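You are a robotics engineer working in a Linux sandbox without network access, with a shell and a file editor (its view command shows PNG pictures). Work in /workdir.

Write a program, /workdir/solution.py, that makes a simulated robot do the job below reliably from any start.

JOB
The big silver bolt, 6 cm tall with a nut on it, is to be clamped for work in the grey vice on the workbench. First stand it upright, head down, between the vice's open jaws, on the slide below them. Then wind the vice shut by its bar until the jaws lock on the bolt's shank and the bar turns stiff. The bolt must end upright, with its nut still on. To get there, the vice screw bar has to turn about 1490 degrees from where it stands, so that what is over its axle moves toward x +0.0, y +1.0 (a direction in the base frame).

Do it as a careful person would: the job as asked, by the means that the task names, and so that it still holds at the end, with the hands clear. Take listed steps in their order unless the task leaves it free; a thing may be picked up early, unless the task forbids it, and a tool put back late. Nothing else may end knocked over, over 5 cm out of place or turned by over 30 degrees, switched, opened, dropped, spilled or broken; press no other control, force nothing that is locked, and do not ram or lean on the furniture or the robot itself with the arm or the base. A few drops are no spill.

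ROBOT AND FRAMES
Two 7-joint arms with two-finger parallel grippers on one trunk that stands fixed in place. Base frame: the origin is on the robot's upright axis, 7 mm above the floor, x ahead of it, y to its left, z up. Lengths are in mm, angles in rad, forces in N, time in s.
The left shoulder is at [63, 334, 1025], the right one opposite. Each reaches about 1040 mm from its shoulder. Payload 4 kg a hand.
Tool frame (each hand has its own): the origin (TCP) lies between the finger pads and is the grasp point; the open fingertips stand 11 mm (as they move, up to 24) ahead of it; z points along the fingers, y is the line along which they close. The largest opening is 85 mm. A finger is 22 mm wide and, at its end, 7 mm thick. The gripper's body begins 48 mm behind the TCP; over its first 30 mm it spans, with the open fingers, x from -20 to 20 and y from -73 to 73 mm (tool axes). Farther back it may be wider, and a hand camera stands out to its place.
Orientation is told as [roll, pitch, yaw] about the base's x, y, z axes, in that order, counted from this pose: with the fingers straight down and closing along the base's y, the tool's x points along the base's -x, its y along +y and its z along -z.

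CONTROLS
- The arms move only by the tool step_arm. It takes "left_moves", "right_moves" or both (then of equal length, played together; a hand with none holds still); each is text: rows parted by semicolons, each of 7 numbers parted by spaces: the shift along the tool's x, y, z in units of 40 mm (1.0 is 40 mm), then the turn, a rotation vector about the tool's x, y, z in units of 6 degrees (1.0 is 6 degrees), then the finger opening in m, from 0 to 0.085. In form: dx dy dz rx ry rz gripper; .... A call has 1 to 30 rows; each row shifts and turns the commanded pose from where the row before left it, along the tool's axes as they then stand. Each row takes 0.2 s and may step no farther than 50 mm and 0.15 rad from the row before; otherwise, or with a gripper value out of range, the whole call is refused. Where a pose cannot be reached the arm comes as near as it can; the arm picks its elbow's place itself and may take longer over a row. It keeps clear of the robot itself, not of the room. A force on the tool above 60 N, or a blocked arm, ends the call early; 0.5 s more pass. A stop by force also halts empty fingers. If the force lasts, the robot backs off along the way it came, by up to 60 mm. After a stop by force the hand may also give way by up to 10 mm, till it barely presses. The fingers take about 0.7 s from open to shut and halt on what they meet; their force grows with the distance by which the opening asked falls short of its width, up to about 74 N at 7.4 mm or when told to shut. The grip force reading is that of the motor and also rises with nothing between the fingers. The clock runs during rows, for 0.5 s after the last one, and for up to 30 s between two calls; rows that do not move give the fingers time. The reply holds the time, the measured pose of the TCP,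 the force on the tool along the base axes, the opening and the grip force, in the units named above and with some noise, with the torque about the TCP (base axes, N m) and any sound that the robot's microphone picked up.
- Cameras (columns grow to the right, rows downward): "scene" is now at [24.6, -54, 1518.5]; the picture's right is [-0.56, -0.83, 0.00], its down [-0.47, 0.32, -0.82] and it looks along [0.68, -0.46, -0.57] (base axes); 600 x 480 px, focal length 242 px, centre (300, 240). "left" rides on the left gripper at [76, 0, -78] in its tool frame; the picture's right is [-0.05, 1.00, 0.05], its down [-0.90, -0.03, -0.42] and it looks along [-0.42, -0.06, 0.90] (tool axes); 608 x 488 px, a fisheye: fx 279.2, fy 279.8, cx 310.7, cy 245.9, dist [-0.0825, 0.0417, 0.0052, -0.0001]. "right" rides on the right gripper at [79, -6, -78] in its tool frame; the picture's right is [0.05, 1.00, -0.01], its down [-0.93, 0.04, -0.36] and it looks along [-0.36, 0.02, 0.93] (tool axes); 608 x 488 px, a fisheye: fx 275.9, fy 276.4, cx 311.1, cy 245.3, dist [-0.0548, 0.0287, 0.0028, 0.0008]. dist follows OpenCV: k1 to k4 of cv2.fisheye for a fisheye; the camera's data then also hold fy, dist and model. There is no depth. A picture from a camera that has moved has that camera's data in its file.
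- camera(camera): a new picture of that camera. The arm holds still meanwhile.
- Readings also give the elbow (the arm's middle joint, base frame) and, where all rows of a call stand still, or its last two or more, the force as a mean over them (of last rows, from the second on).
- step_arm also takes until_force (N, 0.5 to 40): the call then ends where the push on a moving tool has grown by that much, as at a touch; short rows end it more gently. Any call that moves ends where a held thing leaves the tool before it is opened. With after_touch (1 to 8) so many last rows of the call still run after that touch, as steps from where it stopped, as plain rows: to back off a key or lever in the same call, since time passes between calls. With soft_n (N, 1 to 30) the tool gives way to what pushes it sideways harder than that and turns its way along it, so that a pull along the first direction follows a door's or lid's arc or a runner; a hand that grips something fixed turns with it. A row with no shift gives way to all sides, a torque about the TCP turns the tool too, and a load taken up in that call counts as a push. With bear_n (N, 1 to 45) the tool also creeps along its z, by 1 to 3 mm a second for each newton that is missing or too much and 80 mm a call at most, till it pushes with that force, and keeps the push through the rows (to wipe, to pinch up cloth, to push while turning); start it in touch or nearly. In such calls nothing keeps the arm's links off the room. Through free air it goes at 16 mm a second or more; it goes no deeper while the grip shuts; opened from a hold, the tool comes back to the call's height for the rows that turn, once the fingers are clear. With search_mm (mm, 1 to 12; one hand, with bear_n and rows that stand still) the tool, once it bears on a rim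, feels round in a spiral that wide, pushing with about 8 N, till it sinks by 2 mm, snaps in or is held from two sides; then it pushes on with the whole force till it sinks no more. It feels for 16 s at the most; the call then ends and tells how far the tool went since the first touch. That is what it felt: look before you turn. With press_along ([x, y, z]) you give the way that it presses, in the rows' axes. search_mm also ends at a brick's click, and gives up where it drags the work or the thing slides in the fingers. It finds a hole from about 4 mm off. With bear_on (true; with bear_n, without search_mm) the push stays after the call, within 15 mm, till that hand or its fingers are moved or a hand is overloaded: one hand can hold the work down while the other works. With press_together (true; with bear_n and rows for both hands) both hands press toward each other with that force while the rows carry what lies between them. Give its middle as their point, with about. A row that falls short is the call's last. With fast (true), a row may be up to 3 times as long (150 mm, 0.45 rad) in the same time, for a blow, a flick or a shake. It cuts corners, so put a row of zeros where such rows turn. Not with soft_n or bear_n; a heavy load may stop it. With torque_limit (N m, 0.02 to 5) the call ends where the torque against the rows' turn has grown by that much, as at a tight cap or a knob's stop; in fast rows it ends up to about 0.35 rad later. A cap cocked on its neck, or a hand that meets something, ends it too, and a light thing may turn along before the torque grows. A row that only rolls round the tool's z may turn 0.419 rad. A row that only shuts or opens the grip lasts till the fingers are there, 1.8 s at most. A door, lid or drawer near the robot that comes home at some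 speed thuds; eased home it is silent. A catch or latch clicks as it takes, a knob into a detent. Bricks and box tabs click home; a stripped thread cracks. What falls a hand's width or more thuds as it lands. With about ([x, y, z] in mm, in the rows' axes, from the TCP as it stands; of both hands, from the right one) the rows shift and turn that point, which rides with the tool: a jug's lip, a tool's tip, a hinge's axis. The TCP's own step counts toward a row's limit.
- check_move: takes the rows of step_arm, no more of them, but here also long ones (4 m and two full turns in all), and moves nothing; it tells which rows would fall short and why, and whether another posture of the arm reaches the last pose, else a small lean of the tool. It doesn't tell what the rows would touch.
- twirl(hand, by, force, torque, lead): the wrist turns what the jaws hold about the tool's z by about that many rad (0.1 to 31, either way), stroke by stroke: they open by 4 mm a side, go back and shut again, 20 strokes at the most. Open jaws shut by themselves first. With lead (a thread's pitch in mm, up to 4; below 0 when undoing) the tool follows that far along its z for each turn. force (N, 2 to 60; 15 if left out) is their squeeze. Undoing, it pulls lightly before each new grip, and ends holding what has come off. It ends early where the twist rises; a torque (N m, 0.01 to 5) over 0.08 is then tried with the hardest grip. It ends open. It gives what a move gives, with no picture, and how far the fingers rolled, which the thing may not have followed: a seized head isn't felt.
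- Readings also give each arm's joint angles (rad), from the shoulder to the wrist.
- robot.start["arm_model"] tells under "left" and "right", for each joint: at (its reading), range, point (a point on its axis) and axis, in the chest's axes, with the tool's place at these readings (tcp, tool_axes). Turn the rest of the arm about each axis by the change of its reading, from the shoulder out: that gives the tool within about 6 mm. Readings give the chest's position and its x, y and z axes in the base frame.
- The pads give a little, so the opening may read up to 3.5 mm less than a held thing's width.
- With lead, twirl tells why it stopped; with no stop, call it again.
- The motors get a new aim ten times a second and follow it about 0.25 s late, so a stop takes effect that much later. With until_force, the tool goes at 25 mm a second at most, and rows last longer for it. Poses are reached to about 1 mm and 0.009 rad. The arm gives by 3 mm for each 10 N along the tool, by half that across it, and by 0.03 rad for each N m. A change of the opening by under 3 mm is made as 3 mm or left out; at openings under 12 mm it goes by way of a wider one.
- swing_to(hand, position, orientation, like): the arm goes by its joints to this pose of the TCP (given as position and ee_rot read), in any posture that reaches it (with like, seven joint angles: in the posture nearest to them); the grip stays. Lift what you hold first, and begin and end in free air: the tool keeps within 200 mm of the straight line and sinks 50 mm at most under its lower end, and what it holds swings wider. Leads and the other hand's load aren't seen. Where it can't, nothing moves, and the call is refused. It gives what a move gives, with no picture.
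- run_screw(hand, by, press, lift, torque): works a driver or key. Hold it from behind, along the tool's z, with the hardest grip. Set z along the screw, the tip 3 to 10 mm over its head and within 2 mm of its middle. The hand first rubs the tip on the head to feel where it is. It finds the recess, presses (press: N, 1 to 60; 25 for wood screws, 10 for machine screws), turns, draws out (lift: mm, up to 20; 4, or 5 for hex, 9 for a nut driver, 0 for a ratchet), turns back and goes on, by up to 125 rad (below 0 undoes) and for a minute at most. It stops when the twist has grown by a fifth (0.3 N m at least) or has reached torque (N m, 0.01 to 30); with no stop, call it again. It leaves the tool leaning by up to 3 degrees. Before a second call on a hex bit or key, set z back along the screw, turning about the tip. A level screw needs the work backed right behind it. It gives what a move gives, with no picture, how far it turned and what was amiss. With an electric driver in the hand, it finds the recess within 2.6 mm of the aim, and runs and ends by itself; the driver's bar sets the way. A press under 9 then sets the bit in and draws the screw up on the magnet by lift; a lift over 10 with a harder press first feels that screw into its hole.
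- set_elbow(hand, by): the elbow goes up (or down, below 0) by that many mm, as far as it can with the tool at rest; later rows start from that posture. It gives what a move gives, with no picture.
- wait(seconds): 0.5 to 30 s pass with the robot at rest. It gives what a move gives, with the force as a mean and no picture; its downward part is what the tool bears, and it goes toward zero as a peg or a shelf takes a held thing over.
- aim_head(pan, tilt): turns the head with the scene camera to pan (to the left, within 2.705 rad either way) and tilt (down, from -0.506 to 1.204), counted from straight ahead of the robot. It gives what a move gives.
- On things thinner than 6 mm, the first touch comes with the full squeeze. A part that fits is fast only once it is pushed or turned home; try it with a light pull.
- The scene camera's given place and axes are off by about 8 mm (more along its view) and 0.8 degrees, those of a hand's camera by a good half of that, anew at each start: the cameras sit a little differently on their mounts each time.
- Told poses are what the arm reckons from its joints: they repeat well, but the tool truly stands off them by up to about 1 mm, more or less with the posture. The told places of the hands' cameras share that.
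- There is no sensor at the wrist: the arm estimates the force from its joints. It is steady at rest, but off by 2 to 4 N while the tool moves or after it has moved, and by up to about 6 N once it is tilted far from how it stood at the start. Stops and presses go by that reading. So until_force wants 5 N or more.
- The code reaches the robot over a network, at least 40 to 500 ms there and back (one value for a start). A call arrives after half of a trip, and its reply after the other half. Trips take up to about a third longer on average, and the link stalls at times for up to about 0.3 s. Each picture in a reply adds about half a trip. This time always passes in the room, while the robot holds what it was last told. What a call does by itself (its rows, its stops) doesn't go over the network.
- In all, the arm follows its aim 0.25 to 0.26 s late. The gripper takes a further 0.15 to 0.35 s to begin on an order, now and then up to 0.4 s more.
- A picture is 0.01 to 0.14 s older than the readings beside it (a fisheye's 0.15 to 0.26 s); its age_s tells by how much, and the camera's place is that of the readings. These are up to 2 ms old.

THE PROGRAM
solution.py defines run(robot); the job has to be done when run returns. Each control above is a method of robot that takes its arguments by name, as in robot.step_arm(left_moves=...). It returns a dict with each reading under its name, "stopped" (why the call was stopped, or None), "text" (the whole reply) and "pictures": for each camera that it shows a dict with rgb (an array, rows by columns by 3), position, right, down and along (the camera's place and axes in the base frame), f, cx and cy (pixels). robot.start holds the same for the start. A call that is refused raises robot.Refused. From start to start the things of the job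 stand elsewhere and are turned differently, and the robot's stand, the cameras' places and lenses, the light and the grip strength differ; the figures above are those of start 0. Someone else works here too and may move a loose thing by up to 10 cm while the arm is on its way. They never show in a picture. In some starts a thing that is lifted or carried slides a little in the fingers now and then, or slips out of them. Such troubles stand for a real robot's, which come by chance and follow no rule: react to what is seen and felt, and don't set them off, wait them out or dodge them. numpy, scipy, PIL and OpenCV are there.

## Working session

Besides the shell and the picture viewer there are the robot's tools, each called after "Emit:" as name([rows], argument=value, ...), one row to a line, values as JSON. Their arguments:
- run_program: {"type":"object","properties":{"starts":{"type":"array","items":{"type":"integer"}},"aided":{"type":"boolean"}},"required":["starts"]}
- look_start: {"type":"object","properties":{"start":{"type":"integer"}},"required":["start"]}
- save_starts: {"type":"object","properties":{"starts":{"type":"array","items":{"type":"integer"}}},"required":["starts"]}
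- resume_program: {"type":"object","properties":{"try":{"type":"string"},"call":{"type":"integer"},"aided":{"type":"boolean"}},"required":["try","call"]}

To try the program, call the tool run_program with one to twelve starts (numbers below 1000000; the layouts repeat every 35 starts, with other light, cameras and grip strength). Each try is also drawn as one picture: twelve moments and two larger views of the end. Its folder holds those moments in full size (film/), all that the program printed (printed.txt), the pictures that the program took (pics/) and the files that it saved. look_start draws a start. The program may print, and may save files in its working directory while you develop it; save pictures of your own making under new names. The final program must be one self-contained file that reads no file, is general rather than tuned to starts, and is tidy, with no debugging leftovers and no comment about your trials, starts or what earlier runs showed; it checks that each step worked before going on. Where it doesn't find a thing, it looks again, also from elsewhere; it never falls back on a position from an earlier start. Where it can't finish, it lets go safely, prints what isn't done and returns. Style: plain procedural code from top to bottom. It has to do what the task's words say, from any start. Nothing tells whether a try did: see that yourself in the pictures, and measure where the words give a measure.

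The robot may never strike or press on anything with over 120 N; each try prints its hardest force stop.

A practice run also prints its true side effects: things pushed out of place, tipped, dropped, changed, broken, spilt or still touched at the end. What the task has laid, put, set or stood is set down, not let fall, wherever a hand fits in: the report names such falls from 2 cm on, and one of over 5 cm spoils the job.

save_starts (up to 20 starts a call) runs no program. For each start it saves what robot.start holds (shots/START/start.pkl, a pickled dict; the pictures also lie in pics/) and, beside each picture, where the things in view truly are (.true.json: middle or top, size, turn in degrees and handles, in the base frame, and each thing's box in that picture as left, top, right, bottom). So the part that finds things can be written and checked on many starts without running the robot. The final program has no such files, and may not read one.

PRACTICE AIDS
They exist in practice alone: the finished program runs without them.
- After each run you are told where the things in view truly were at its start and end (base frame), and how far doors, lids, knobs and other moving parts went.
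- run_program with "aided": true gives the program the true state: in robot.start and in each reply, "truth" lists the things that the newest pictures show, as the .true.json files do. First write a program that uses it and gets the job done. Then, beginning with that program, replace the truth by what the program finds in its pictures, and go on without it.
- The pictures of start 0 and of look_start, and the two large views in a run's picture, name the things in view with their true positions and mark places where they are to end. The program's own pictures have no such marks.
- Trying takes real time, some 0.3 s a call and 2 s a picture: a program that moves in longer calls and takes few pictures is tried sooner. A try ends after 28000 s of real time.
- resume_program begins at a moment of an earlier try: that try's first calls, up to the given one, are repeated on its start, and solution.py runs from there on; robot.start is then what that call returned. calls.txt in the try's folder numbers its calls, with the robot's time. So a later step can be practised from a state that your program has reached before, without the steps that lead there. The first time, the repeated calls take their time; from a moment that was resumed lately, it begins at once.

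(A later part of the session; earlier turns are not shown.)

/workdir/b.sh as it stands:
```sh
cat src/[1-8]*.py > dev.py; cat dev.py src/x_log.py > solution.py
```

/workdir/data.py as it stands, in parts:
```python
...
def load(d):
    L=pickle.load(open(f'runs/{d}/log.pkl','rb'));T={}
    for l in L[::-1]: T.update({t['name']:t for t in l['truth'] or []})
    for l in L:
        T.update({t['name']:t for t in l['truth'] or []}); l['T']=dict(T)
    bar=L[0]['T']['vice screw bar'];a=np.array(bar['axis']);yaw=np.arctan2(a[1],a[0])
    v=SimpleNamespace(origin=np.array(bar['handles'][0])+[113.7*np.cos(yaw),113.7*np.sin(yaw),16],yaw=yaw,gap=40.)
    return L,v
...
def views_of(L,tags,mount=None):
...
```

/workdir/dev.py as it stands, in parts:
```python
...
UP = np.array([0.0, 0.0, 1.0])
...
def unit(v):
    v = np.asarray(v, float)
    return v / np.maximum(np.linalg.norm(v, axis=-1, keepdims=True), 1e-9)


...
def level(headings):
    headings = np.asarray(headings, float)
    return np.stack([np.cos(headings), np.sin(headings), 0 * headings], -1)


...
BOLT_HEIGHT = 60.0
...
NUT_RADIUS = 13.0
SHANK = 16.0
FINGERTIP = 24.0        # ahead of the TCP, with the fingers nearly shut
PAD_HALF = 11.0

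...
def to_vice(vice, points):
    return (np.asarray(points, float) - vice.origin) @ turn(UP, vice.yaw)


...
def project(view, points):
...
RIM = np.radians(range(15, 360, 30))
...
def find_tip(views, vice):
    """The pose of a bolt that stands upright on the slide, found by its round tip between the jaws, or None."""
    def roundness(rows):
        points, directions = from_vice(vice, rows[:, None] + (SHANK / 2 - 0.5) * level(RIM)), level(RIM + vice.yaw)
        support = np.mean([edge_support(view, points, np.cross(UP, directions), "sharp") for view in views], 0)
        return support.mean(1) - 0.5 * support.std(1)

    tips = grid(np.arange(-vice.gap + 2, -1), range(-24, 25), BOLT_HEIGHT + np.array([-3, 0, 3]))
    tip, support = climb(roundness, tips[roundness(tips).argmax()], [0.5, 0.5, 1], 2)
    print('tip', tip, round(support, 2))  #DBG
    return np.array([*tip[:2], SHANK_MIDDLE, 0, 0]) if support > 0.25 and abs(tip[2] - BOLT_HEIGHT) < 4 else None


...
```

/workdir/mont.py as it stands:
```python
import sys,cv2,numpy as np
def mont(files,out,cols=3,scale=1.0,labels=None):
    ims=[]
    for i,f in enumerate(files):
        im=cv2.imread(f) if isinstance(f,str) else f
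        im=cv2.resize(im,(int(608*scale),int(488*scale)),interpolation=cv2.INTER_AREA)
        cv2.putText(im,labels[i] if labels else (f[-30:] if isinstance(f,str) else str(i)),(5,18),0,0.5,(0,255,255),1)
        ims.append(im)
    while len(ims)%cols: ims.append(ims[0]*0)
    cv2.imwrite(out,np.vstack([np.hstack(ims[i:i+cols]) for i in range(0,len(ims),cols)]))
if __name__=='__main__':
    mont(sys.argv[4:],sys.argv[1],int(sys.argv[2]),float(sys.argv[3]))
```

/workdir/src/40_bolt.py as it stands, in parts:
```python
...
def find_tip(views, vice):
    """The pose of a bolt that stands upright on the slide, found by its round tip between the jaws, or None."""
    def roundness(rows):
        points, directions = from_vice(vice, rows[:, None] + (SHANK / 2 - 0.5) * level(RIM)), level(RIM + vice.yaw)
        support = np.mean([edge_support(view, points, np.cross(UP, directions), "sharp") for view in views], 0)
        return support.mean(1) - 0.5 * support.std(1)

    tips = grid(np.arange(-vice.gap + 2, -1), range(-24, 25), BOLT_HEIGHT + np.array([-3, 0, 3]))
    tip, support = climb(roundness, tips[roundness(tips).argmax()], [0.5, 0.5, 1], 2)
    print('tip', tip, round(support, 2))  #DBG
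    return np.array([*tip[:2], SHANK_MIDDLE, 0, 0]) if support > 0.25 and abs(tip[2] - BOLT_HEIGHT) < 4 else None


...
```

Emit:
run_program(starts=[20,2,6,8,11,12], aided=true)

```text
start 20: the program ran to its end; ended at 397 s after 193 calls; force stops 0; side effects: none; picture: runs/012_start20/film.png
truly, at the start (base frame, mm): axle bolt middle [497.0, -199.0, 884.0], turned -98.0 degrees; vice jaws top [410.0, -62.0, 916.0], turned -131.0 degrees; vice screw bar middle [339.0, 0.0, 900.0], turned to 2280.0 degrees (shut 0.0, open 200.0); spray bottle trigger middle [485.0, -389.0, 1079.0], turned to -0.0 degrees (shut 0.0, open 20.0); spray bottle middle [482.0, -425.0, 989.0], turned -95.0 degrees; vice jaw middle [412.0, -64.0, 917.0], slid to 38.0 (shut 0.0, open 80.0); grease brush middle [337.0, -276.0, 862.0], turned -48.0 degrees; axle nut middle [497.0, -199.0, 871.0], turned -98.0 degrees; scouring pad middle [268.0, -418.0, 859.0]; grease tin middle [423.0, -539.0, 874.0], turned -142.0 degrees
truly, at the end (base frame, mm): axle bolt middle [407.0, -60.0, 946.0], turned -86.0 degrees; vice screw bar middle [339.0, 0.0, 900.0], turned to 2280.0 degrees (shut 0.0, open 200.0); spray bottle trigger middle [485.0, -389.0, 1079.0], turned to -0.0 degrees (shut 0.0, open 20.0); spray bottle middle [482.0, -425.0, 989.0], turned -95.0 degrees; grease brush middle [337.0, -276.0, 862.0], turned -48.0 degrees; scouring pad middle [268.0, -418.0, 859.0]; axle nut middle [407.0, -60.0, 933.0], turned -86.0 degrees; vice jaw middle [412.0, -64.0, 917.0], slid to 38.0 (shut 0.0, open 80.0); grease tin middle [423.0, -539.0, 874.0], turned -142.0 degrees
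truly, parts that move: vice screw bar turns from 0 (shut) to 200 (open) degrees: 2280 at the start, 2280 to 2280 on the way, 2280 at the end; spray bottle trigger turns from 0 (shut) to 20 (open) degrees: -0 at the start, -0 to -0 on the way, -0 at the end; vice jaw slides from 0 (shut) to 80 (open) mm: 38 at the start, 38 to 38 on the way, 38 at the end; cleaner power switch turns from -9 (shut) to 9 (open) degrees: -9 at the start, -9 to -9 on the way, -9 at the end; cleaner start button slides from 0 (shut) to 2 (open) mm: -0 at the start, -0 to -0 on the way, -0 at the end; cleaner timer dial turns from 0 (shut) to 180 (open) degrees: 0 at the start, 0 to 0 on the way, 0 at the end; parts scale tare button slides from 0 (shut) to 2 (open) mm: -0 at the start, -0 to -0 on the way, -0 at the end; cleaner lid turns from 0 (shut) to 105 (open) degrees: -0 at the start, -0 to -0 on the way, -0 at the end
Not done: the bolt is not to be found on the bench; it is not in the vice, and the vice is not wound shut.

start 2: the program ran to its end; ended at 425 s after 163 calls; force stops 0; side effects: none; picture: runs/012_start2/film.png
truly, at the start (base frame, mm): axle bolt middle [754.0, 84.0, 884.0], turned -107.0 degrees; vice jaws top [524.0, -36.0, 916.0], turned -47.0 degrees; vice screw bar middle [455.0, -101.0, 900.0], turned to 2280.0 degrees (shut 0.0, open 200.0); vice jaw middle [526.0, -34.0, 917.0], slid to 38.0 (shut 0.0, open 80.0); axle nut middle [754.0, 84.0, 871.0], turned -107.0 degrees
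truly, at the end (base frame, mm): axle bolt middle [532.0, -29.0, 946.0], turned -91.0 degrees; vice jaws top [524.0, -36.0, 916.0], turned -47.0 degrees; vice screw bar middle [474.0, -83.0, 900.0], turned to 702.6 degrees (shut 0.0, open 200.0)
truly, parts that move: vice screw bar turns from 0 (shut) to 200 (open) degrees: 2280 at the start, 702.6 to 2280 on the way, 702.6 at the end; vice jaw slides from 0 (shut) to 80 (open) mm: 38 at the start, 11.7 to 38 on the way, 11.7 at the end; spray bottle trigger turns from 0 (shut) to 20 (open) degrees: -0 at the start, -0 to -0 on the way, -0 at the end; cleaner power switch turns from -9 (shut) to 9 (open) degrees: -9 at the start, -9 to -9 on the way, -9 at the end; cleaner start button slides from 0 (shut) to 2 (open) mm: -0 at the start, -0 to -0 on the way, -0 at the end; cleaner timer dial turns from 0 (shut) to 180 (open) degrees: 0 at the start, 0 to 0 on the way, 0 at the end
Done: the bolt stands clamped in the vice.

start 6: the program ran to its end; ended at 444 s after 172 calls; force stops 0; side effects: none; picture: runs/012_start6/film.png
truly, at the start (base frame, mm): axle bolt middle [620.0, -130.0, 892.0], turned -136.0 degrees; vice jaws top [679.0, 43.0, 924.0], turned -129.0 degrees; vice screw bar middle [605.0, 103.0, 908.0], turned to 2280.0 degrees (shut 0.0, open 200.0); parts scale tare button middle [443.0, -768.0, 881.0], slid to -0.0 (shut 0.0, open 2.0); parts scale middle [526.0, -709.0, 871.0], turned -87.0 degrees; vice jaw middle [681.0, 42.0, 925.0], slid to 38.0 (shut 0.0, open 80.0); scouring pad middle [552.0, -318.0, 867.0]
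truly, at the end (base frame, mm): axle bolt middle [687.0, 36.0, 954.0], turned -144.0 degrees; vice screw bar middle [626.0, 86.0, 908.0], turned to 703.1 degrees (shut 0.0, open 200.0); scouring pad middle [552.0, -318.0, 867.0]
truly, parts that move: vice screw bar turns from 0 (shut) to 200 (open) degrees: 2280 at the start, 703.1 to 2280 on the way, 703.1 at the end; parts scale tare button slides from 0 (shut) to 2 (open) mm: -0 at the start, -0 to -0 on the way, -0 at the end; vice jaw slides from 0 (shut) to 80 (open) mm: 38 at the start, 11.7 to 38 on the way, 11.7 at the end; spray bottle trigger turns from 0 (shut) to 20 (open) degrees: -0 at the start, -0 to -0 on the way, -0 at the end; cleaner power switch turns from -9 (shut) to 9 (open) degrees: -9 at the start, -9 to -9 on the way, -9 at the end; cleaner start button slides from 0 (shut) to 2 (open) mm: -0 at the start, -0 to -0 on the way, -0 at the end; cleaner timer dial turns from 0 (shut) to 180 (open) degrees: 0 at the start, 0 to 0 on the way, 0 at the end
Done: the bolt stands clamped in the vice.

start 8: the program ran to its end; ended at 394 s after 149 calls; force stops 0; side effects: none; picture: runs/012_start8/film.png
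truly, at the start (base frame, mm): axle bolt middle [765.0, -20.0, 886.0], turned 177.0 degrees; vice screw bar middle [455.0, 15.0, 902.0], turned to 2280.0 degrees (shut 0.0, open 200.0); vice jaw middle [553.0, 14.0, 919.0], slid to 38.0 (shut 0.0, open 80.0)
truly, at the end (base frame, mm): axle bolt middle [548.0, 14.0, 948.0], turned -167.0 degrees; vice jaws top [550.0, 14.0, 918.0], turned -90.0 degrees; vice screw bar middle [455.0, 15.0, 902.0], turned to 2280.0 degrees (shut 0.0, open 200.0)
truly, parts that move: vice screw bar turns from 0 (shut) to 200 (open) degrees: 2280 at the start, 2280 to 2280 on the way, 2280 at the end; vice jaw slides from 0 (shut) to 80 (open) mm: 38 at the start, 38 to 38 on the way, 38 at the end; spray bottle trigger turns from 0 (shut) to 20 (open) degrees: -0 at the start, -0 to -0 on the way, -0 at the end; cleaner power switch turns from -9 (shut) to 9 (open) degrees: -9 at the start, -9 to -9 on the way, -9 at the end; cleaner start button slides from 0 (shut) to 2 (open) mm: -0 at the start, -0 to -0 on the way, -0 at the end; cleaner timer dial turns from 0 (shut) to 180 (open) degrees: 0 at the start, 0 to 0 on the way, 0 at the end; cleaner lid turns from 0 (shut) to 105 (open) degrees: -0 at the start, -0 to -0 on the way, -0 at the end
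Not done: the bolt is not to be found on the bench; it is not in the vice, and the vice is not wound shut.

start 11: the program ran to its end; ended at 368 s after 132 calls; force stops 0; side effects: none; picture: runs/012_start11/film.png
truly, at the start (base frame, mm): axle bolt middle [784.0, -428.0, 885.0], turned 121.0 degrees; vice jaws top [567.0, -398.0, 918.0], turned -83.0 degrees; vice screw bar middle [473.0, -410.0, 902.0], turned to 2280.0 degrees (shut 0.0, open 200.0); vice jaw middle [570.0, -398.0, 918.0], slid to 38.0 (shut 0.0, open 80.0)
truly, at the end (base frame, mm): axle bolt middle [578.0, -397.0, 947.0], turned 112.0 degrees; vice jaws top [567.0, -398.0, 918.0], turned -83.0 degrees; vice screw bar middle [499.0, -406.0, 902.0], turned to 702.7 degrees (shut 0.0, open 200.0); axle nut middle [578.0, -397.0, 934.0], turned 112.0 degrees; vice jaw middle [596.0, -395.0, 918.0], slid to 11.7 (shut 0.0, open 80.0)
truly, parts that move: vice screw bar turns from 0 (shut) to 200 (open) degrees: 2280 at the start, 702.7 to 2280 on the way, 702.7 at the end; vice jaw slides from 0 (shut) to 80 (open) mm: 38 at the start, 11.7 to 38 on the way, 11.7 at the end; spray bottle trigger turns from 0 (shut) to 20 (open) degrees: -0 at the start, -0 to -0 on the way, -0 at the end; cleaner power switch turns from -9 (shut) to 9 (open) degrees: -9 at the start, -9 to -9 on the way, -9 at the end; cleaner start button slides from 0 (shut) to 2 (open) mm: -0 at the start, -0 to -0 on the way, -0 at the end
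Done: the bolt stands clamped in the vice.

start 12: the program ran to its end; ended at 494 s after 196 calls; force stops 0; side effects: none; picture: runs/012_start12/film.png
truly, at the start (base frame, mm): axle bolt middle [665.0, -110.0, 886.0], turned 168.0 degrees; vice screw bar middle [613.0, 124.0, 902.0], turned to 2280.0 degrees (shut 0.0, open 200.0); parts scale middle [450.0, -667.0, 865.0], turned -83.0 degrees; parts scale tare button middle [371.0, -732.0, 875.0], slid to -0.0 (shut 0.0, open 2.0); cleaner timer dial middle [661.0, -589.0, 919.0], turned to 0.0 degrees (shut 0.0, open 180.0); cleaner start button middle [715.0, -551.0, 914.0], slid to -0.0 (shut 0.0, open 2.0); cleaner lid middle [769.0, -626.0, 1032.0], turned to -0.0 degrees (shut 0.0, open 105.0); cleaner power switch middle [750.0, -514.0, 916.0], turned to -9.0 degrees (shut -9.0, open 9.0); ultrasonic cleaner middle [770.0, -627.0, 941.0], turned -135.0 degrees; steel parts dish middle [658.0, -826.0, 877.0], turned -135.0 degrees; grease tin middle [704.0, -439.0, 876.0], turned -140.0 degrees; channel bracket middle [451.0, -919.0, 874.0], turned 59.0 degrees; stepped clamp middle [339.0, -912.0, 862.0], turned -13.0 degrees; scouring pad middle [516.0, -288.0, 861.0]; tall panel bracket middle [439.0, -962.0, 874.0], turned -177.0 degrees; vice jaw middle [681.0, 55.0, 919.0], slid to 38.0 (shut 0.0, open 80.0)
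truly, at the end (base frame, mm): axle bolt middle [687.0, 50.0, 948.0], turned 179.0 degrees; vice jaws top [679.0, 57.0, 918.0], turned -135.0 degrees; vice screw bar middle [631.0, 105.0, 902.0], turned to 712.0 degrees (shut 0.0, open 200.0); scouring pad middle [516.0, -288.0, 861.0]
truly, parts that move: vice screw bar turns from 0 (shut) to 200 (open) degrees: 2280 at the start, 712 to 2280 on the way, 712 at the end; parts scale tare button slides from 0 (shut) to 2 (open) mm: -0 at the start, -0 to -0 on the way, -0 at the end; cleaner timer dial turns from 0 (shut) to 180 (open) degrees: 0 at the start, 0 to 0 on the way, 0 at the end; cleaner start button slides from 0 (shut) to 2 (open) mm: -0 at the start, -0 to -0 on the way, -0 at the end; cleaner lid turns from 0 (shut) to 105 (open) degrees: -0 at the start, -0 to -0 on the way, -0 at the end; cleaner power switch turns from -9 (shut) to 9 (open) degrees: -9 at the start, -9 to -9 on the way, -9 at the end; vice jaw slides from 0 (shut) to 80 (open) mm: 38 at the start, 11.9 to 38 on the way, 11.9 at the end; spray bottle trigger turns from 0 (shut) to 20 (open) degrees: -0 at the start, -0 to -0 on the way, -0 at the end
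Done: the bolt stands clamped in the vice.
```

```bash
cd /workdir && for s in 20 8; do echo == $s; grep -v 'find_bolt ' runs/012_start$s/out.txt | cut -c1-220 | head -40; done; for s in 2 6 11 12; do echo == $s; grep -v 'true bolt' runs/012_start$s/out.txt | cut -c1-200; done
```

```text
== 20
cand [1.57 0.45 0.3 ]
swing [-23.  20.  50.] 0.39 -0.48 0.02
fit 0.51 0.54 [-1.12 -4.65 -1.75 -0.01]
bolt [137.5625 -44.8125] 4 [([138.8, -46.0, -20.5, 0.0, 0.0], 0.35), ([157.9, -200.9, -52.8, -0.2, 1.8], 0.21), ([-23.6, -89.9, -20.5, 0.0, 0.0], 0.19), ([153.2, -234.2, -49.1, 6.2, 1.3], 0.17)]
plan right [-15.   4.] 11.6
    take_bolt 108.5 true bolt [137.9 -45.3 -31.1] 0 bar 2280.0 [-113.5    0.4  -15.1]
check [-0.9  0.   0.   0.   0. ] 0.38
    take_bolt 112.2 true bolt [137.9 -45.3 -31.1] 0 bar 2280.0 [-113.5    0.4  -15.1]
check [1.5 0.  0.  0.  0. ] 0.3
   ! ['follow', 'move', 'set_down'] 129.2 stopped in row 4 (right hand): the force on the tool changed by as much as was asked; the  [-0.5  0.7 11.9] [-21.   0.  61.] [-1.1, -0.2, 1.5] 14.4 
   ! ['follow', 'move', 'set_down'] 130.5 stopped in row 4 (right hand): the force on the tool changed by as much as was asked; the  [-0.5  0.6 11.9] [-21.   0.  61.] [-1.0, -0.3, 1.4] 14.4 
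seated [-0.5  0.6  3.9]
transfer True [-21.   0. 127.]
    bolt_between_jaws 139.4 true bolt [-21.4  -0.   30.9] 0 bar 2280.0 [-113.5    0.4  -15.1]
    bolt_between_jaws 146.0 true bolt [-21.4  -0.   30.9] 0 bar 2280.0 [-113.5    0.4  -15.1]
    bolt_between_jaws 152.6 true bolt [-21.4  -0.   30.9] 0 bar 2280.0 [-113.5    0.4  -15.1]
tip [-21.625   0.5    55.5  ] 0.33
bolt [-21.36010174   0.13519019] 4 [([147.9, -195.9, -48.9, -0.2, 1.7], 0.18), ([-1.2, 103.0, -20.5, 0.0, 0.0], 0.17), ([-28.9, -29.9, -20.5, 0.0, 0.0], 0.15), ([-1.2, 116.1, -20.5, 0.0, 0.0], 0.14)]
bolt [ 170. -120.] 3 [([101.9, -198.4, -20.5, 0.0, 0.0], 0.24), ([153.1, -234.2, -49.6, 6.2, 1.4], 0.19), ([-21.3, -158.9, -20.5, 0.0, 0.0], 0.18), ([-15.3, -234.2, -53.0, 1.6, 1.9], 0.17)]
swing [-23.  20.  50.] 0.5 -0.06 0.04
swing [-23.  20.  50.] 0.38 -0.06 0.05
swing [0. 0. 0.] 0.31 -0.35 0.09
bolt [ 101.875  -198.4375] 4 [([-19.7, -296.8, -20.5, 0.0, 0.0], 0.21), ([-19.5, -311.4, -20.5, 0.0, 0.0], 0.19), ([-19.1, -224.8, -20.5, 0.0, 0.0], 0.19), ([306.4, -297.3, -20.5, 0.0, 0.0], 0.13)]
swing [0. 0. 0.] 0.31 -0.4 0.0
swing [0. 0. 0.] 0.37 -0.4 0.01
refused it found no way there; nothing moved
swing [-23.  20.  50.] 0.18 -0.41 0.01
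refused it found no way there; nothing moved
swing [-98.  86.  80.] 0.01 -0.26 0.19
refused it found no way there; nothing moved
no way
swing [0. 0. 0.] 0.03 -0.82 0.94
swing [0. 0. 0.] 0.18 -0.82 0.04
bolt [ -19.6875 -296.75  ] 3 [([150.3, -204.2, -51.3, 0.0, 1.7], 0.22), ([0.9, -441.0, -20.5, 0.0, 0.0], 0.17), ([1.4, -168.6, -20.5, 0.0, 0.0], 0.13), ([1.4, -141.4, -20.5, 0.0, 0.0], 0.13)]
swing [-23.  20.  50.] 0.44 -0.44 0.06
swing [-23.  20.  50.] 0.4 -0.1 0.01
swing [-23.  20.  50.] 0.34 -0.35 0.08
bolt [ 150.3125 -204.1875] 4 [([-16.4, -231.6, -55.2, 1.5, 1.6], 0.19), ([293.1, -318.2, -43.8, 0.8, 1.3], 0.16), ([291.2, -287.5, -20.5, 0.0, 0.0], 0.15), ([271.0, -342.8, -43.1, 1.2, 1.8], 0.13)]
swing [-23.  20.  50.] 0.43 -0.35 0.12
bolt [170.  80.] 3 [([-12.9, -130.8, -50.8, 1.5, 1.7], 0.22), ([-11.4, -130.2, -47.6, 4.7, 1.7], 0.19), ([31.4, 98.1, -20.5, 0.0, 0.0], 0.17), ([343.9, 133.8, -20.5, 0.0, 0.0], 0.12)]
== 8
cand [2.38 1.   0.52]
swing [0. 0. 0.] 0.47 -0.44 0.01
swing [0. 0. 0.] -0.01 0.42 0.34
fit 0.55 0.55 [ -2.74 -10.41   3.75   0.01]
bolt [198.125 -33.   ] 3 [([197.9, -32.3, -20.5, 0.0, 0.0], 0.47), ([242.1, -159.2, -56.2, 6.3, 1.4], 0.21), ([-20.8, 93.1, -20.5, 0.0, 0.0], 0.15), ([402.6, -247.6, -20.5, 0.0, 0.0], 0.14)]
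plan left [-15.  20.] 20
    take_bolt 117.6 true bolt [196.7 -33.1 -31.5] 0 bar 2280.0 [-114.4    0.6  -15.5]
check [-1.9 -0.4  0.   0.   0. ] 0.52
    take_bolt 122.9 true bolt [196.7 -33.1 -31.5] 0 bar 2280.0 [-114.4    0.6  -15.5]
check [ 0.  -0.9  0.   0.   0. ] 0.59
   ! ['follow', 'move', 'set_down'] 143.9 stopped in row 9 (left hand): the force on the tool changed by as much as was asked; the c [0.1 0.2 6.8] [-24.   0.  62.] [-0.4, 1.3, 0.8] 14.4 
   ! ['follow', 'move', 'set_down'] 146.0 stopped in row 5 (left hand): the force on the tool changed by as much as was asked; the c [-0.8 -0.4  6.9] [-25.  -0.  62.] [0.6, 2.0, 0.2] 14.4 
seated [-0.8 -0.4 -1.1]
transfer True [-25.  -0. 127.]
    bolt_between_jaws 159.6 true bolt [-20.4  -0.   30.5] 0 bar 2280.0 [-114.4    0.6  -15.5]
swing [-30.   0.  50.] 0.5 0.22 0.96
    bolt_between_jaws 170.9 true bolt [-20.4  -0.   30.5] 0 bar 2280.0 [-114.4    0.6  -15.5]
    bolt_between_jaws 178.9 true bolt [-20.4  -0.   30.5] 0 bar 2280.0 [-114.4    0.6  -15.5]
tip [-19.875  -0.875  53.25 ] 0.62
bolt [-24.59928059  -0.41941792] 4 [([-13.0, -46.0, -20.5, 0.0, 0.0], 0.1), ([-12.7, -86.0, -20.5, 0.0, 0.0], 0.1), ([-13.6, -29.0, -20.5, 0.0, 0.0], 0.09), ([-11.9, -100.2, -20.5, 0.0, 0.0], 0.09)]
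bolt [ 170. -120.] 3 [([242.1, -158.3, -54.7, 0.1, 1.3], 0.13), ([378.8, -210.2, -20.5, 0.0, 0.0], 0.13), ([-26.2, -61.0, -20.5, 0.0, 0.0], 0.12), ([367.0, -217.9, -20.5, 0.0, 0.0], 0.11)]
bolt [170.  80.] 3 [([-21.7, 106.4, -20.5, 0.0, 0.0], 0.21), ([-24.3, 111.2, -52.2, 0.0, 2.0], 0.14), ([314.5, 125.7, -20.5, 0.0, 0.0], 0.14), ([307.6, 57.6, -54.7, 5.9, 1.9], 0.13)]
bolt [-21.6875 106.375 ] 4 [([-3.2, -92.4, -47.9, 4.7, 1.5], 0.15), ([-6.2, -93.4, -50.9, 1.8, 1.6], 0.15), ([-15.6, -34.1, -20.5, 0.0, 0.0], 0.14), ([-11.4, -56.8, -20.5, 0.0, 0.0], 0.14)]
bolt [ 170. -330.] 1 []
bolt [ 380. -120.] 1 []
bolt [380.  80.] 1 []
bolt [ 380. -330.] 0 []
bolt [  50 -200] 3 [([172.2, -206.6, -20.5, 0.0, 0.0], 0.13), ([247.9, -147.0, -20.5, 0.0, 0.0], 0.11), ([115.6, -155.4, -20.5, 0.0, 0.0], 0.11), ([157.4, -158.8, -20.5, 0.0, 0.0], 0.1)]
swing [0. 0. 0.] 0.55 0.21 0.91
bolt [ 50 130] 4 [([-17.0, -90.0, -48.7, 1.6, 1.5], 0.2), ([-17.9, -54.4, -20.5, 0.0, 0.0], 0.17), ([-12.1, -33.2, -20.5, 0.0, 0.0], 0.15), ([-20.8, -78.2, -20.5, 0.0, 0.0], 0.13)]
swing [0. 0. 0.] 0.57 -0.44 0.78
Not done: the bolt is not to be found on the bench; it is not in the vice, and the vice is not wound shut.
== 2
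cand [1.49 0.81 0.54]
swing [0. 0. 0.] 0.21 -0.44 0.0
fit 0.54 0.5 [-1.3   2.19 -4.75  0.03]
bolt [231.5   -73.125] 4 [([231.2, -72.6, -20.5, 0.0, 0.0], 0.49), ([333.4, -196.6, -57.7, 6.0, 1.6], 0.2), ([220.4, -64.0, -20.5, 0.0, 0.0], 0.16), ([308.7, 53.8, -57.5, 5.7, 1.3], 0.14)]
plan left [-30.  20.] 20
check [-0.9 -1.1  0.   0.   0. ] 0.5
check [-0.2 -0.9  0.   0.   0. ] 0.58
   ! ['follow', 'move', 'set_down'] 134.5 stopped in row 9 (left hand): the force on the tool changed by as much as was asked; the c [-0.1 -0.2  8. ] [-24.  -0.  63.] [0.9, -0.3, 2.9] 14.5 
   ! ['follow', 'move', 'set_down'] 136.1 stopped in row 5 (left hand): the force on the tool changed by as much as was asked; the c [-0.4 -0.6  8.1] [-25.  -0.  63.] [1.8, 0.3, 2.7] 14.5 
seated [-0.4 -0.6  0.1]
transfer True [-25.  -0. 127.]
swing [-22. -21.  50.] 0.51 0.3 0.9
tip [-20.25   0.75  61.  ] 0.69
swing [0. 0. 0.] 0.56 -0.45 0.54
swing [0. 0. 0.] 0.15 -0.44 0.0
fit 0.52 0.46 [0.6  0.83 0.38 0.  ]
stroke True False [ 54. -26.] 37.75 0.56 [0.482, 0.192, 0.023, 1.744, -0.103, 0.96, 0.356]
stroke True False [ 54. -26.] 35.0 0.49 [0.517, 0.195, 0.063, 1.737, -0.113, 0.963, 0.363]
stroke True False [ 54. -26.] 32.0 0.51 [0.546, 0.202, 0.096, 1.73, -0.122, 0.965, 0.368]
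stroke True False [ 54. -26.] 28.75 0.52 [0.611, 0.209, 0.173, 1.723, -0.143, 0.97, 0.386]
stroke True False [ 54. -26.] 26.25 0.5 [0.665, 0.218, 0.237, 1.716, -0.164, 0.972, 0.401]
stroke True False [ 54. -26.] 22.75 0.5 [0.674, 0.225, 0.244, 1.707, -0.166, 0.976, 0.401]
stroke True False [ 54. -26.] 20.0 0.54 [0.717, 0.234, 0.297, 1.7, -0.185, 0.979, 0.417]
stroke True False [ 54. -26.] 17.0 0.54 [0.784, 0.244, 0.382, 1.693, -0.215, 0.986, 0.442]
   ! ['follow', 'wind_shut', 'do_job'] 392.0 stopped in row 23 (right hand): the force on the tool changed by as much as was asked; the [ 0.2  4.  23.1] [-94.  57.  -3.] [1.5, 0.4, 0.6] 0.0 
stroke False True [57. -3.] 14.5 0.49 [0.777, 0.244, 0.368, 1.688, -0.206, 0.981, 0.431]
swing [-22. -21.  50.] 0.54 0.16 0.96
tip [-6.5   -0.125 59.25 ] 0.48
swing [0. 0. 0.] 0.6 -0.44 0.45
Done: the bolt stands clamped in the vice.
== 6
cand [1.72 0.69 0.58]
swing [0. 0. 0.] 0.68 -0.44 0.02
swing [0. 0. 0.] 0.4 0.28 0.92
fit 0.49 0.48 [-3.53 -0.31 -4.62 -0.01]
swing [0. 0. 0.] 0.22 0.67 0.8
bolt [  44.5625 -170.8125] 4 [([45.2, -172.6, -20.5, 0.0, 0.0], 0.45), ([128.9, -24.4, -20.5, 0.0, 0.0], 0.13), ([133.9, -7.8, -20.5, 0.0, 0.0], 0.11), ([28.9, -364.0, -20.5, 0.0, 0.0], 0.07)]
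plan left [ 0. 20.] 20
swing [0. 0. 0.] 0.53 -0.44 0.99
swing [0. 0. 0.] 0.55 -0.44 0.01
fit 0.49 0.52 [ 0.65 -1.2  -1.88 -0.01]
bolt [  45.25   -172.5625] 3 [([43.5, -171.7, -20.5, 0.0, 0.0], 0.41), ([33.4, -166.1, -20.5, 0.0, 0.0], 0.21), ([3.9, -360.5, -20.5, 0.0, 0.0], 0.11), ([4.1, -342.3, -20.5, 0.0, 0.0], 0.11)]
plan left [ 0. 20.] 20
check [ 0.6 -0.2  0.   0.   0. ] 0.58
check [ 1.7 -0.4  0.   0.   0. ] 0.64
   ! ['follow', 'move', 'set_down'] 210.2 stopped in row 9 (left hand): the force on the tool changed by as much as was asked; the c [-0.9 -0.1  7.8] [-25.  -1.  63.] [0.0, -0.2, 1.2] 14.8 
   ! ['follow', 'move', 'set_down'] 211.7 stopped in row 5 (left hand): the force on the tool changed by as much as was asked; the c [-0.5 -0.2  7.8] [-24.  -0.  63.] [0.5, 1.2, 2.3] 14.8 
seated [-0.5 -0.2 -0.2]
transfer True [-24.  -0. 127.]
tip [-18.    -1.    58.25] 0.47
stroke True False [ 54. -27.] 38.5 0.57 [0.237, 0.44, -0.133, 1.4, -0.07, 0.974, 0.363]
stroke True False [ 54. -27.] 35.5 0.61 [0.211, 0.449, -0.178, 1.391, -0.042, 0.976, 0.342]
stroke True False [ 54. -27.] 32.75 0.6 [0.211, 0.456, -0.182, 1.381, -0.037, 0.981, 0.337]
stroke True False [ 54. -27.] 30.25 0.64 [0.19, 0.464, -0.218, 1.368, -0.012, 0.983, 0.318]
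stroke True False [ 54. -27.] 26.75 0.64 [0.175, 0.473, -0.246, 1.358, 0.007, 0.988, 0.302]
stroke True False [ 54. -27.] 23.75 0.64 [0.162, 0.483, -0.271, 1.346, 0.024, 0.993, 0.29]
stroke True False [ 54. -27.] 21.0 0.63 [0.155, 0.492, -0.29, 1.332, 0.04, 0.998, 0.278]
stroke True False [ 54. -27.] 17.75 0.66 [0.148, 0.501, -0.305, 1.321, 0.054, 1.002, 0.267]
   ! ['follow', 'wind_shut', 'do_job'] 411.0 stopped in row 24 (left hand): the force on the tool changed by as much as was asked; the  [ 1.1  4.4 21.4] [-102.   58.   -5.] [0.6, -0.8, 1.6] 0.0 
stroke False True [58. -5.] 15.5 0.63 [0.155, 0.511, -0.314, 1.309, 0.073, 1.009, 0.257]
tip [-6.875 -0.125 56.75 ] 0.55
swing [0. 0. 0.] 0.31 -0.45 0.22
Done: the bolt stands clamped in the vice.
== 11
   ! ['follow', 'move', 'lift_clear'] 1.9  [ -0.6   0.3 -46.2] None [-0.5, -0.4, 1.0] 85.1 [0.614, 0.845, -0.023, 0.232, 0.017, 2.061, 2.522]
cand [2.14 0.75 0.52]
swing [0. 0. 0.] 0.56 -0.44 0.02
fit 0.55 0.5 [-5.96 -7.31  0.25  0.01]
bolt [193.25  -56.625] 3 [([193.4, -57.8, -20.5, 0.0, 0.0], 0.38), ([384.8, -253.6, -32.0, 1.9, 1.6], 0.17), ([385.2, -246.4, -34.4, 4.9, 1.4], 0.16), ([371.3, -264.6, -20.5, 0.0, 0.0], 0.15)]
plan right [ 0. 20.] 20
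check [-0.8 -0.4  0.   0.   0. ] 0.7
check [0.9 0.2 0.  0.  0. ] 0.56
   ! ['follow', 'move', 'set_down'] 138.2 stopped in row 8 (right hand): the force on the tool changed by as much as was asked; the  [ 0.3 -0.3  7.3] [-24.  -0.  62.] [0.1, 1.5, 2.5] 14.9 
   ! ['follow', 'move', 'set_down'] 139.8 stopped in row 5 (right hand): the force on the tool changed by as much as was asked; the  [ 0.4 -0.1  7.2] [-23.  -0.  62.] [0.5, 1.2, 2.7] 14.9 
seated [ 0.4 -0.1 -0.8]
transfer True [-23.  -0. 127.]
tip [-19.125   0.     59.   ] 0.61
stroke True False [ 54. -26.] 38.5 0.5 [-0.305, 0.117, -0.017, 1.829, -0.129, 0.97, 0.482]
stroke True False [ 54. -26.] 35.75 0.51 [-0.26, 0.12, 0.03, 1.822, -0.136, 0.972, 0.483]
stroke True False [ 54. -26.] 32.5 0.48 [-0.222, 0.127, 0.07, 1.815, -0.143, 0.974, 0.487]
stroke True False [ 54. -26.] 29.25 0.47 [-0.187, 0.134, 0.105, 1.808, -0.148, 0.972, 0.489]
stroke True False [ 54. -26.] 25.75 0.51 [-0.157, 0.14, 0.133, 1.803, -0.154, 0.974, 0.49]
stroke True False [ 54. -26.] 23.5 0.49 [-0.133, 0.148, 0.157, 1.798, -0.159, 0.972, 0.49]
stroke True False [ 54. -26.] 20.25 0.51 [-0.079, 0.154, 0.215, 1.791, -0.171, 0.976, 0.499]
stroke True False [ 54. -26.] 17.5 0.53 [-0.037, 0.162, 0.264, 1.782, -0.183, 0.979, 0.508]
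   ! ['follow', 'wind_shut', 'do_job'] 337.5 stopped in row 23 (right hand): the force on the tool changed by as much as was asked; the [ 2.3  2.8 22.6] [-95.  57.  -3.] [-1.8, 0.9, 0.6] 0.0 
stroke False True [57. -3.] 14.5 0.52 [0.014, 0.161, 0.316, 1.787, -0.192, 0.969, 0.515]
tip [-6.    0.5  57.25] 0.51
swing [0. 0. 0.] 0.66 -0.45 0.13
Done: the bolt stands clamped in the vice.
== 12
cand [1.63 0.58 0.38]
swing [0. 0. 0.] 0.68 -0.44 0.02
swing [0. 0. 0.] 0.44 0.16 1.42
fit 0.43 0.39 [-0.96 -5.34 -8.25 -0.03]
bolt [  90.5    -128.4375] 4 [([91.4, -127.8, -20.5, 0.0, 0.0], 0.44), ([310.2, -175.2, -53.9, 0.3, 1.4], 0.19), ([-18.1, -250.0, -20.5, 0.0, 0.0], 0.13), ([-16.1, 83.6, -20.5, 0.0, 0.0], 0.11)]
plan left [ 0. 20.] 18.6
swing [0. 0. 0.] 0.18 -0.45 0.43
swing [0. 0. 0.] 0.41 -0.44 0.01
fit 0.45 0.46 [ 0.25 -2.51 -0.25  0.  ]
bolt [  91.375 -127.75 ] 4 [([89.6, -128.8, -20.5, 0.0, 0.0], 0.46), ([304.3, 54.4, -54.3, 6.3, 1.8], 0.27), ([309.8, -175.4, -51.5, 0.2, 1.7], 0.18), ([-27.0, -260.9, -20.5, 0.0, 0.0], 0.14)]
plan left [-15.  20.] 18.8
check [-0.8  0.4  0.   0.   0. ] 0.4
check [-0.4  0.4  0.   0.   0. ] 0.52
   ! ['follow', 'transfer', 'stand_bolt'] 204.5 stopped in row 14 (left hand): the held thing left the tool; the commanded pose is now the [ -0.2  -0.6 -80.2] [  86. -128.   67.] [-0.2, -1.5, -0.8] 0.
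transfer False [  86. -128.  127.]
bolt [  86.45937204 -128.35916057] 4 [([92.0, -126.5, -20.5, 0.0, 0.0], 0.48), ([315.3, -175.9, -57.3, 0.3, 1.7], 0.15), ([39.9, -316.9, -20.5, 0.0, 0.0], 0.11), ([-16.2, -226.1, -50.9, 1.5, 1.4], 0.1
plan left [ 0. 20.] 19.3
check [-1.1 -1.1  0.   0.   0. ] 0.58
check [-0.6 -1.3  0.   0.   0. ] 0.6
   ! ['follow', 'move', 'set_down'] 265.9 stopped in row 9 (left hand): the force on the tool changed by as much as was asked; the c [-0.2 -1.3  8.3] [-23.  -1.  63.] [0.5, -1.4, 0.2] 14.7 
   ! ['follow', 'move', 'set_down'] 267.6 stopped in row 5 (left hand): the force on the tool changed by as much as was asked; the c [-0.3 -1.1  8.3] [-23.  -1.  63.] [-0.1, -1.9, 1.0] 14.7 
seated [-0.3 -1.1  0.3]
transfer True [-23.  -1. 127.]
tip [-20.125   0.125  57.5  ] 0.54
stroke True False [ 54. -27.] 38.75 0.5 [0.126, 0.468, -0.202, 1.382, -0.093, 0.993, 0.534]
stroke True False [ 54. -27.] 36.0 0.54 [0.105, 0.476, -0.241, 1.375, -0.066, 0.995, 0.515]
stroke True False [ 54. -27.] 32.75 0.54 [0.089, 0.485, -0.271, 1.365, -0.044, 0.997, 0.496]
stroke True False [ 54. -27.] 29.5 0.5 [0.077, 0.494, -0.297, 1.353, -0.024, 1.002, 0.482]
stroke True False [ 54. -27.] 26.5 0.54 [0.086, 0.499, -0.29, 1.342, -0.026, 1.005, 0.478]
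stroke True False [ 54. -27.] 23.5 0.55 [0.077, 0.508, -0.312, 1.33, -0.009, 1.011, 0.464]
stroke True False [ 54. -27.] 20.5 0.53 [0.072, 0.517, -0.328, 1.319, 0.005, 1.014, 0.452]
stroke True False [ 54. -27.] 17.75 0.55 [0.068, 0.524, -0.342, 1.309, 0.019, 1.018, 0.442]
   ! ['follow', 'wind_shut', 'do_job'] 463.2 stopped in row 23 (left hand): the force on the tool changed by as much as was asked; the  [ 0.5  3.2 32.4] [-102.   57.    6.] [0.2, -1.1, -0.8] 0.0 
stroke False True [57.  6.] 15.0 0.54 [0.073, 0.529, -0.351, 1.306, 0.037, 1.014, 0.426]
tip [-7.    -0.125 59.5  ] 0.42
swing [0. 0. 0.] 0.38 -0.44 0.24
Done: the bolt stands clamped in the vice.
```

```bash
cd /workdir && cat crops.py && cat > t19.py <<'E'
from data import *
from dev import *
from mont import mont
import sys
np.set_printoptions(suppress=True,precision=2,legacy='1.25')
ims=[];lab=[]
for d in sys.argv[1:]:
    L,v=load(d); g=[l for l in L if l['tag']=='bolt_between_jaws'][:3]
    V=views_of(g,'bolt_between_jaws',g[0]['mount']); vice=SimpleNamespace(**g[0]['vice'])
    b=np.array(V[0].T['axle bolt']['centre'])
    for w in V:
        print(d,to_vice(vice,w.place),unit(to_vice(vice,w.place)-to_vice(vice,b+30*UP)))
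        c=project(w,b+30*UP); k=8;h=30
        M=np.array([[k,0,(h-c[0])*k],[0,k,(h-c[1])*k]]);im=cv2.warpAffine(w.rgb.astype(np.uint8)[...,::-1],M,(2*h*k,2*h*k),flags=cv2.INTER_CUBIC)
        for p in project(w,b+30*UP+7.5*level(RIM)): cv2.circle(im,tuple(np.int32(M@[*p,1])),2,(0,0,255),-1)
        ims.append(im);lab.append(d)
mont(ims,'v/a.png',3,1,lab)
E
python t19.py 012_start8 012_start20
```

```text
import sys,pickle,cv2,numpy as np
from geo import project
# crops.py cols halfmm size RUN:tags...
cols=int(sys.argv[1]);half=float(sys.argv[2]);S=int(sys.argv[3]);ims=[]
for a in sys.argv[4:]:
    d,tags=a.split(':'); L=pickle.load(open(f'runs/{d}/log.pkl','rb'));b=None
    for i,l in enumerate(L):
        for t in l['truth']:
            if t['name']=='axle bolt': b=np.array(t['centre'])
        if (l['tag'] in tags.split(',') or str(i) in tags.split(',')) and b is not None:
            p=l['pic'];u=project(p,b);r=half*p['f']/np.linalg.norm(b-p['position']);k=S/2/r
            im=cv2.warpAffine(p['rgb'][...,::-1].copy(),np.array([[k,0,S/2-k*u[0]],[0,k,S/2-k*u[1]]]),(S,S),flags=cv2.INTER_CUBIC)
            cv2.putText(im,f"{d[9:]} {i} {l['tag']}",(3,12),0,.4,(0,0,255),1);ims.append(im)
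while len(ims)%cols: ims.append(ims[0]*0)
cv2.imwrite('v/a.png',np.vstack([np.hstack(ims[i:i+cols]) for i in range(0,len(ims),cols)]))
012_start8 [-36.06  54.3  238.34] [-0.08  0.29  0.95]
012_start8 [-22.72   4.66 227.05] [-0.01  0.03  1.  ]
012_start8 [-19.61  34.89 234.34] [0.   0.2  0.98]
012_start20 [-46.38 -46.13 218.12] [-0.15 -0.28  0.95]
012_start20 [-18.73  30.51 213.86] [0.02 0.2  0.98]
012_start20 [-22.72 -26.84 234.58] [-0.01 -0.15  0.99]
```

View /workdir/v/a.png

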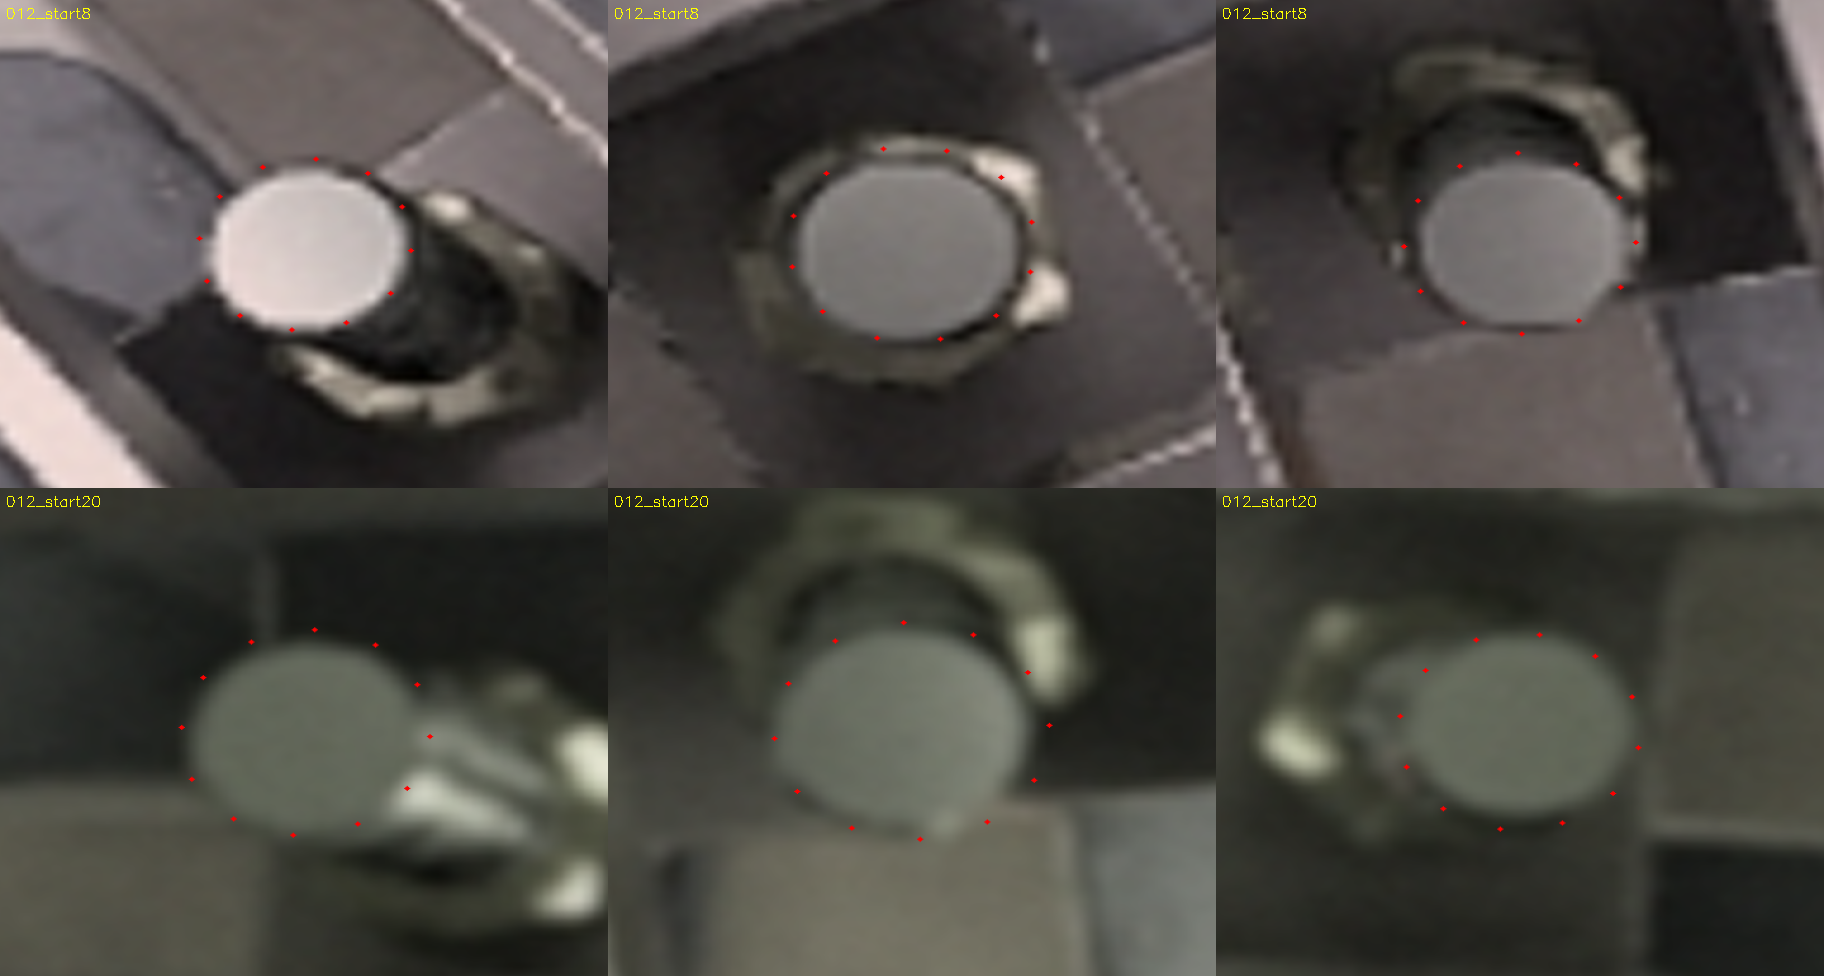

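```bash
cd /workdir && python - <<'E'
import re
p='src/40_bolt.py';s=open(p).read()
s=s.replace("rows[:, None] + (SHANK / 2 - 0.5) * level(RIM))","rows[:, None] + TIP_RADIUS * level(RIM))")
s=s.replace("abs(tip[2] - BOLT_HEIGHT) < 4","abs(tip[2] - BOLT_HEIGHT) < 10")
open(p,'w').write(s)
p='src/15_shapes.py';s=open(p).read()
s=s.replace("SHANK = 16.0\n","SHANK = 16.0\nTIP_RADIUS = 6.8\n")
open(p,'w').write(s)
E
sh b.sh; cat > t20.py <<'E'
from data import *
from dev import *
import sys
np.set_printoptions(suppress=True,precision=2,legacy='1.25')
for d in sys.argv[1:]:
    L,v=load(d); G=[l for l in L if l['tag']=='bolt_between_jaws']
    for k in range(0,len(G),3):
        g=G[k:k+3]
        V=views_of(g,'bolt_between_jaws',g[0]['mount']); vice=SimpleNamespace(**g[0]['vice'])
        print(d,to_vice(vice,np.array(V[0].T['axle bolt']['centre'])+30*UP),end=' ');find_tip(V,vice)
    g=[l for l in L if l['tag']=='survey'][:6];vice=SimpleNamespace(**G[0]['vice'])
    V=views_of(g,'survey',G[0]['mount']);V.sort(key=lambda w:np.linalg.norm(w.place-vice.origin))
    print('     empty',end=' ');find_tip(V[:3],vice)
E
python t20.py 011_start23 012_start{2,6,8,11,12,20}
```

```text
011_start23 [-19.24  -1.    61.25] tip [-19.12  -1.    61.75] 0.64
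011_start23 [-7.22 -0.34 61.25] tip [-6.88 -0.25 61.5 ] 0.57
     empty tip [-15.5  13.   56.5] 0.15
012_start2 [-19.19  -0.05  60.12] tip [-20.     0.25  61.  ] 0.76
012_start2 [-8.16 -0.69 59.75] tip [-7.25 -0.25 59.25] 0.59
     empty tip [-5.75 -3.75 60.75] 0.09
012_start6 [-18.33   0.35  61.75] tip [-18.5   -0.75  62.5 ] 0.61
012_start6 [-7.71  0.   61.75] tip [-7.12 -0.75 59.25] 0.59
     empty tip [-11.5   20.88  58.25] 0.16
012_start8 [-20.4  -0.   60.5] tip [-20.38   0.62  61.  ] 0.69
     empty tip [-34.88  -7.12  61.25] 0.14
012_start11 [-19.08   1.12  59.87] tip [-20.25  -0.12  62.5 ] 0.7
012_start11 [-5.93  1.44 59.87] tip [-7.12 -0.12 61.25] 0.59
     empty tip [-33.25  21.88  63.25] 0.09
012_start12 [-21.61   0.15  61.5 ] tip [-21.12  -0.5   63.25] 0.64
012_start12 [-9.6   0.92 61.5 ] tip [-7.62 -0.25 60.  ] 0.56
     empty tip [-33.    10.38  56.75] 0.12
012_start20 [-21.37  -0.01  60.88] tip [-21.75  -0.38  63.25] 0.48
     empty tip [-26.88 -17.    66.75] 0.12
```

```bash
cd /workdir && sed -i 's/if support > 0.25 and abs(tip/if support > 0.28 and abs(tip/' src/40_bolt.py && sh b.sh
```

```text
(no output)
```

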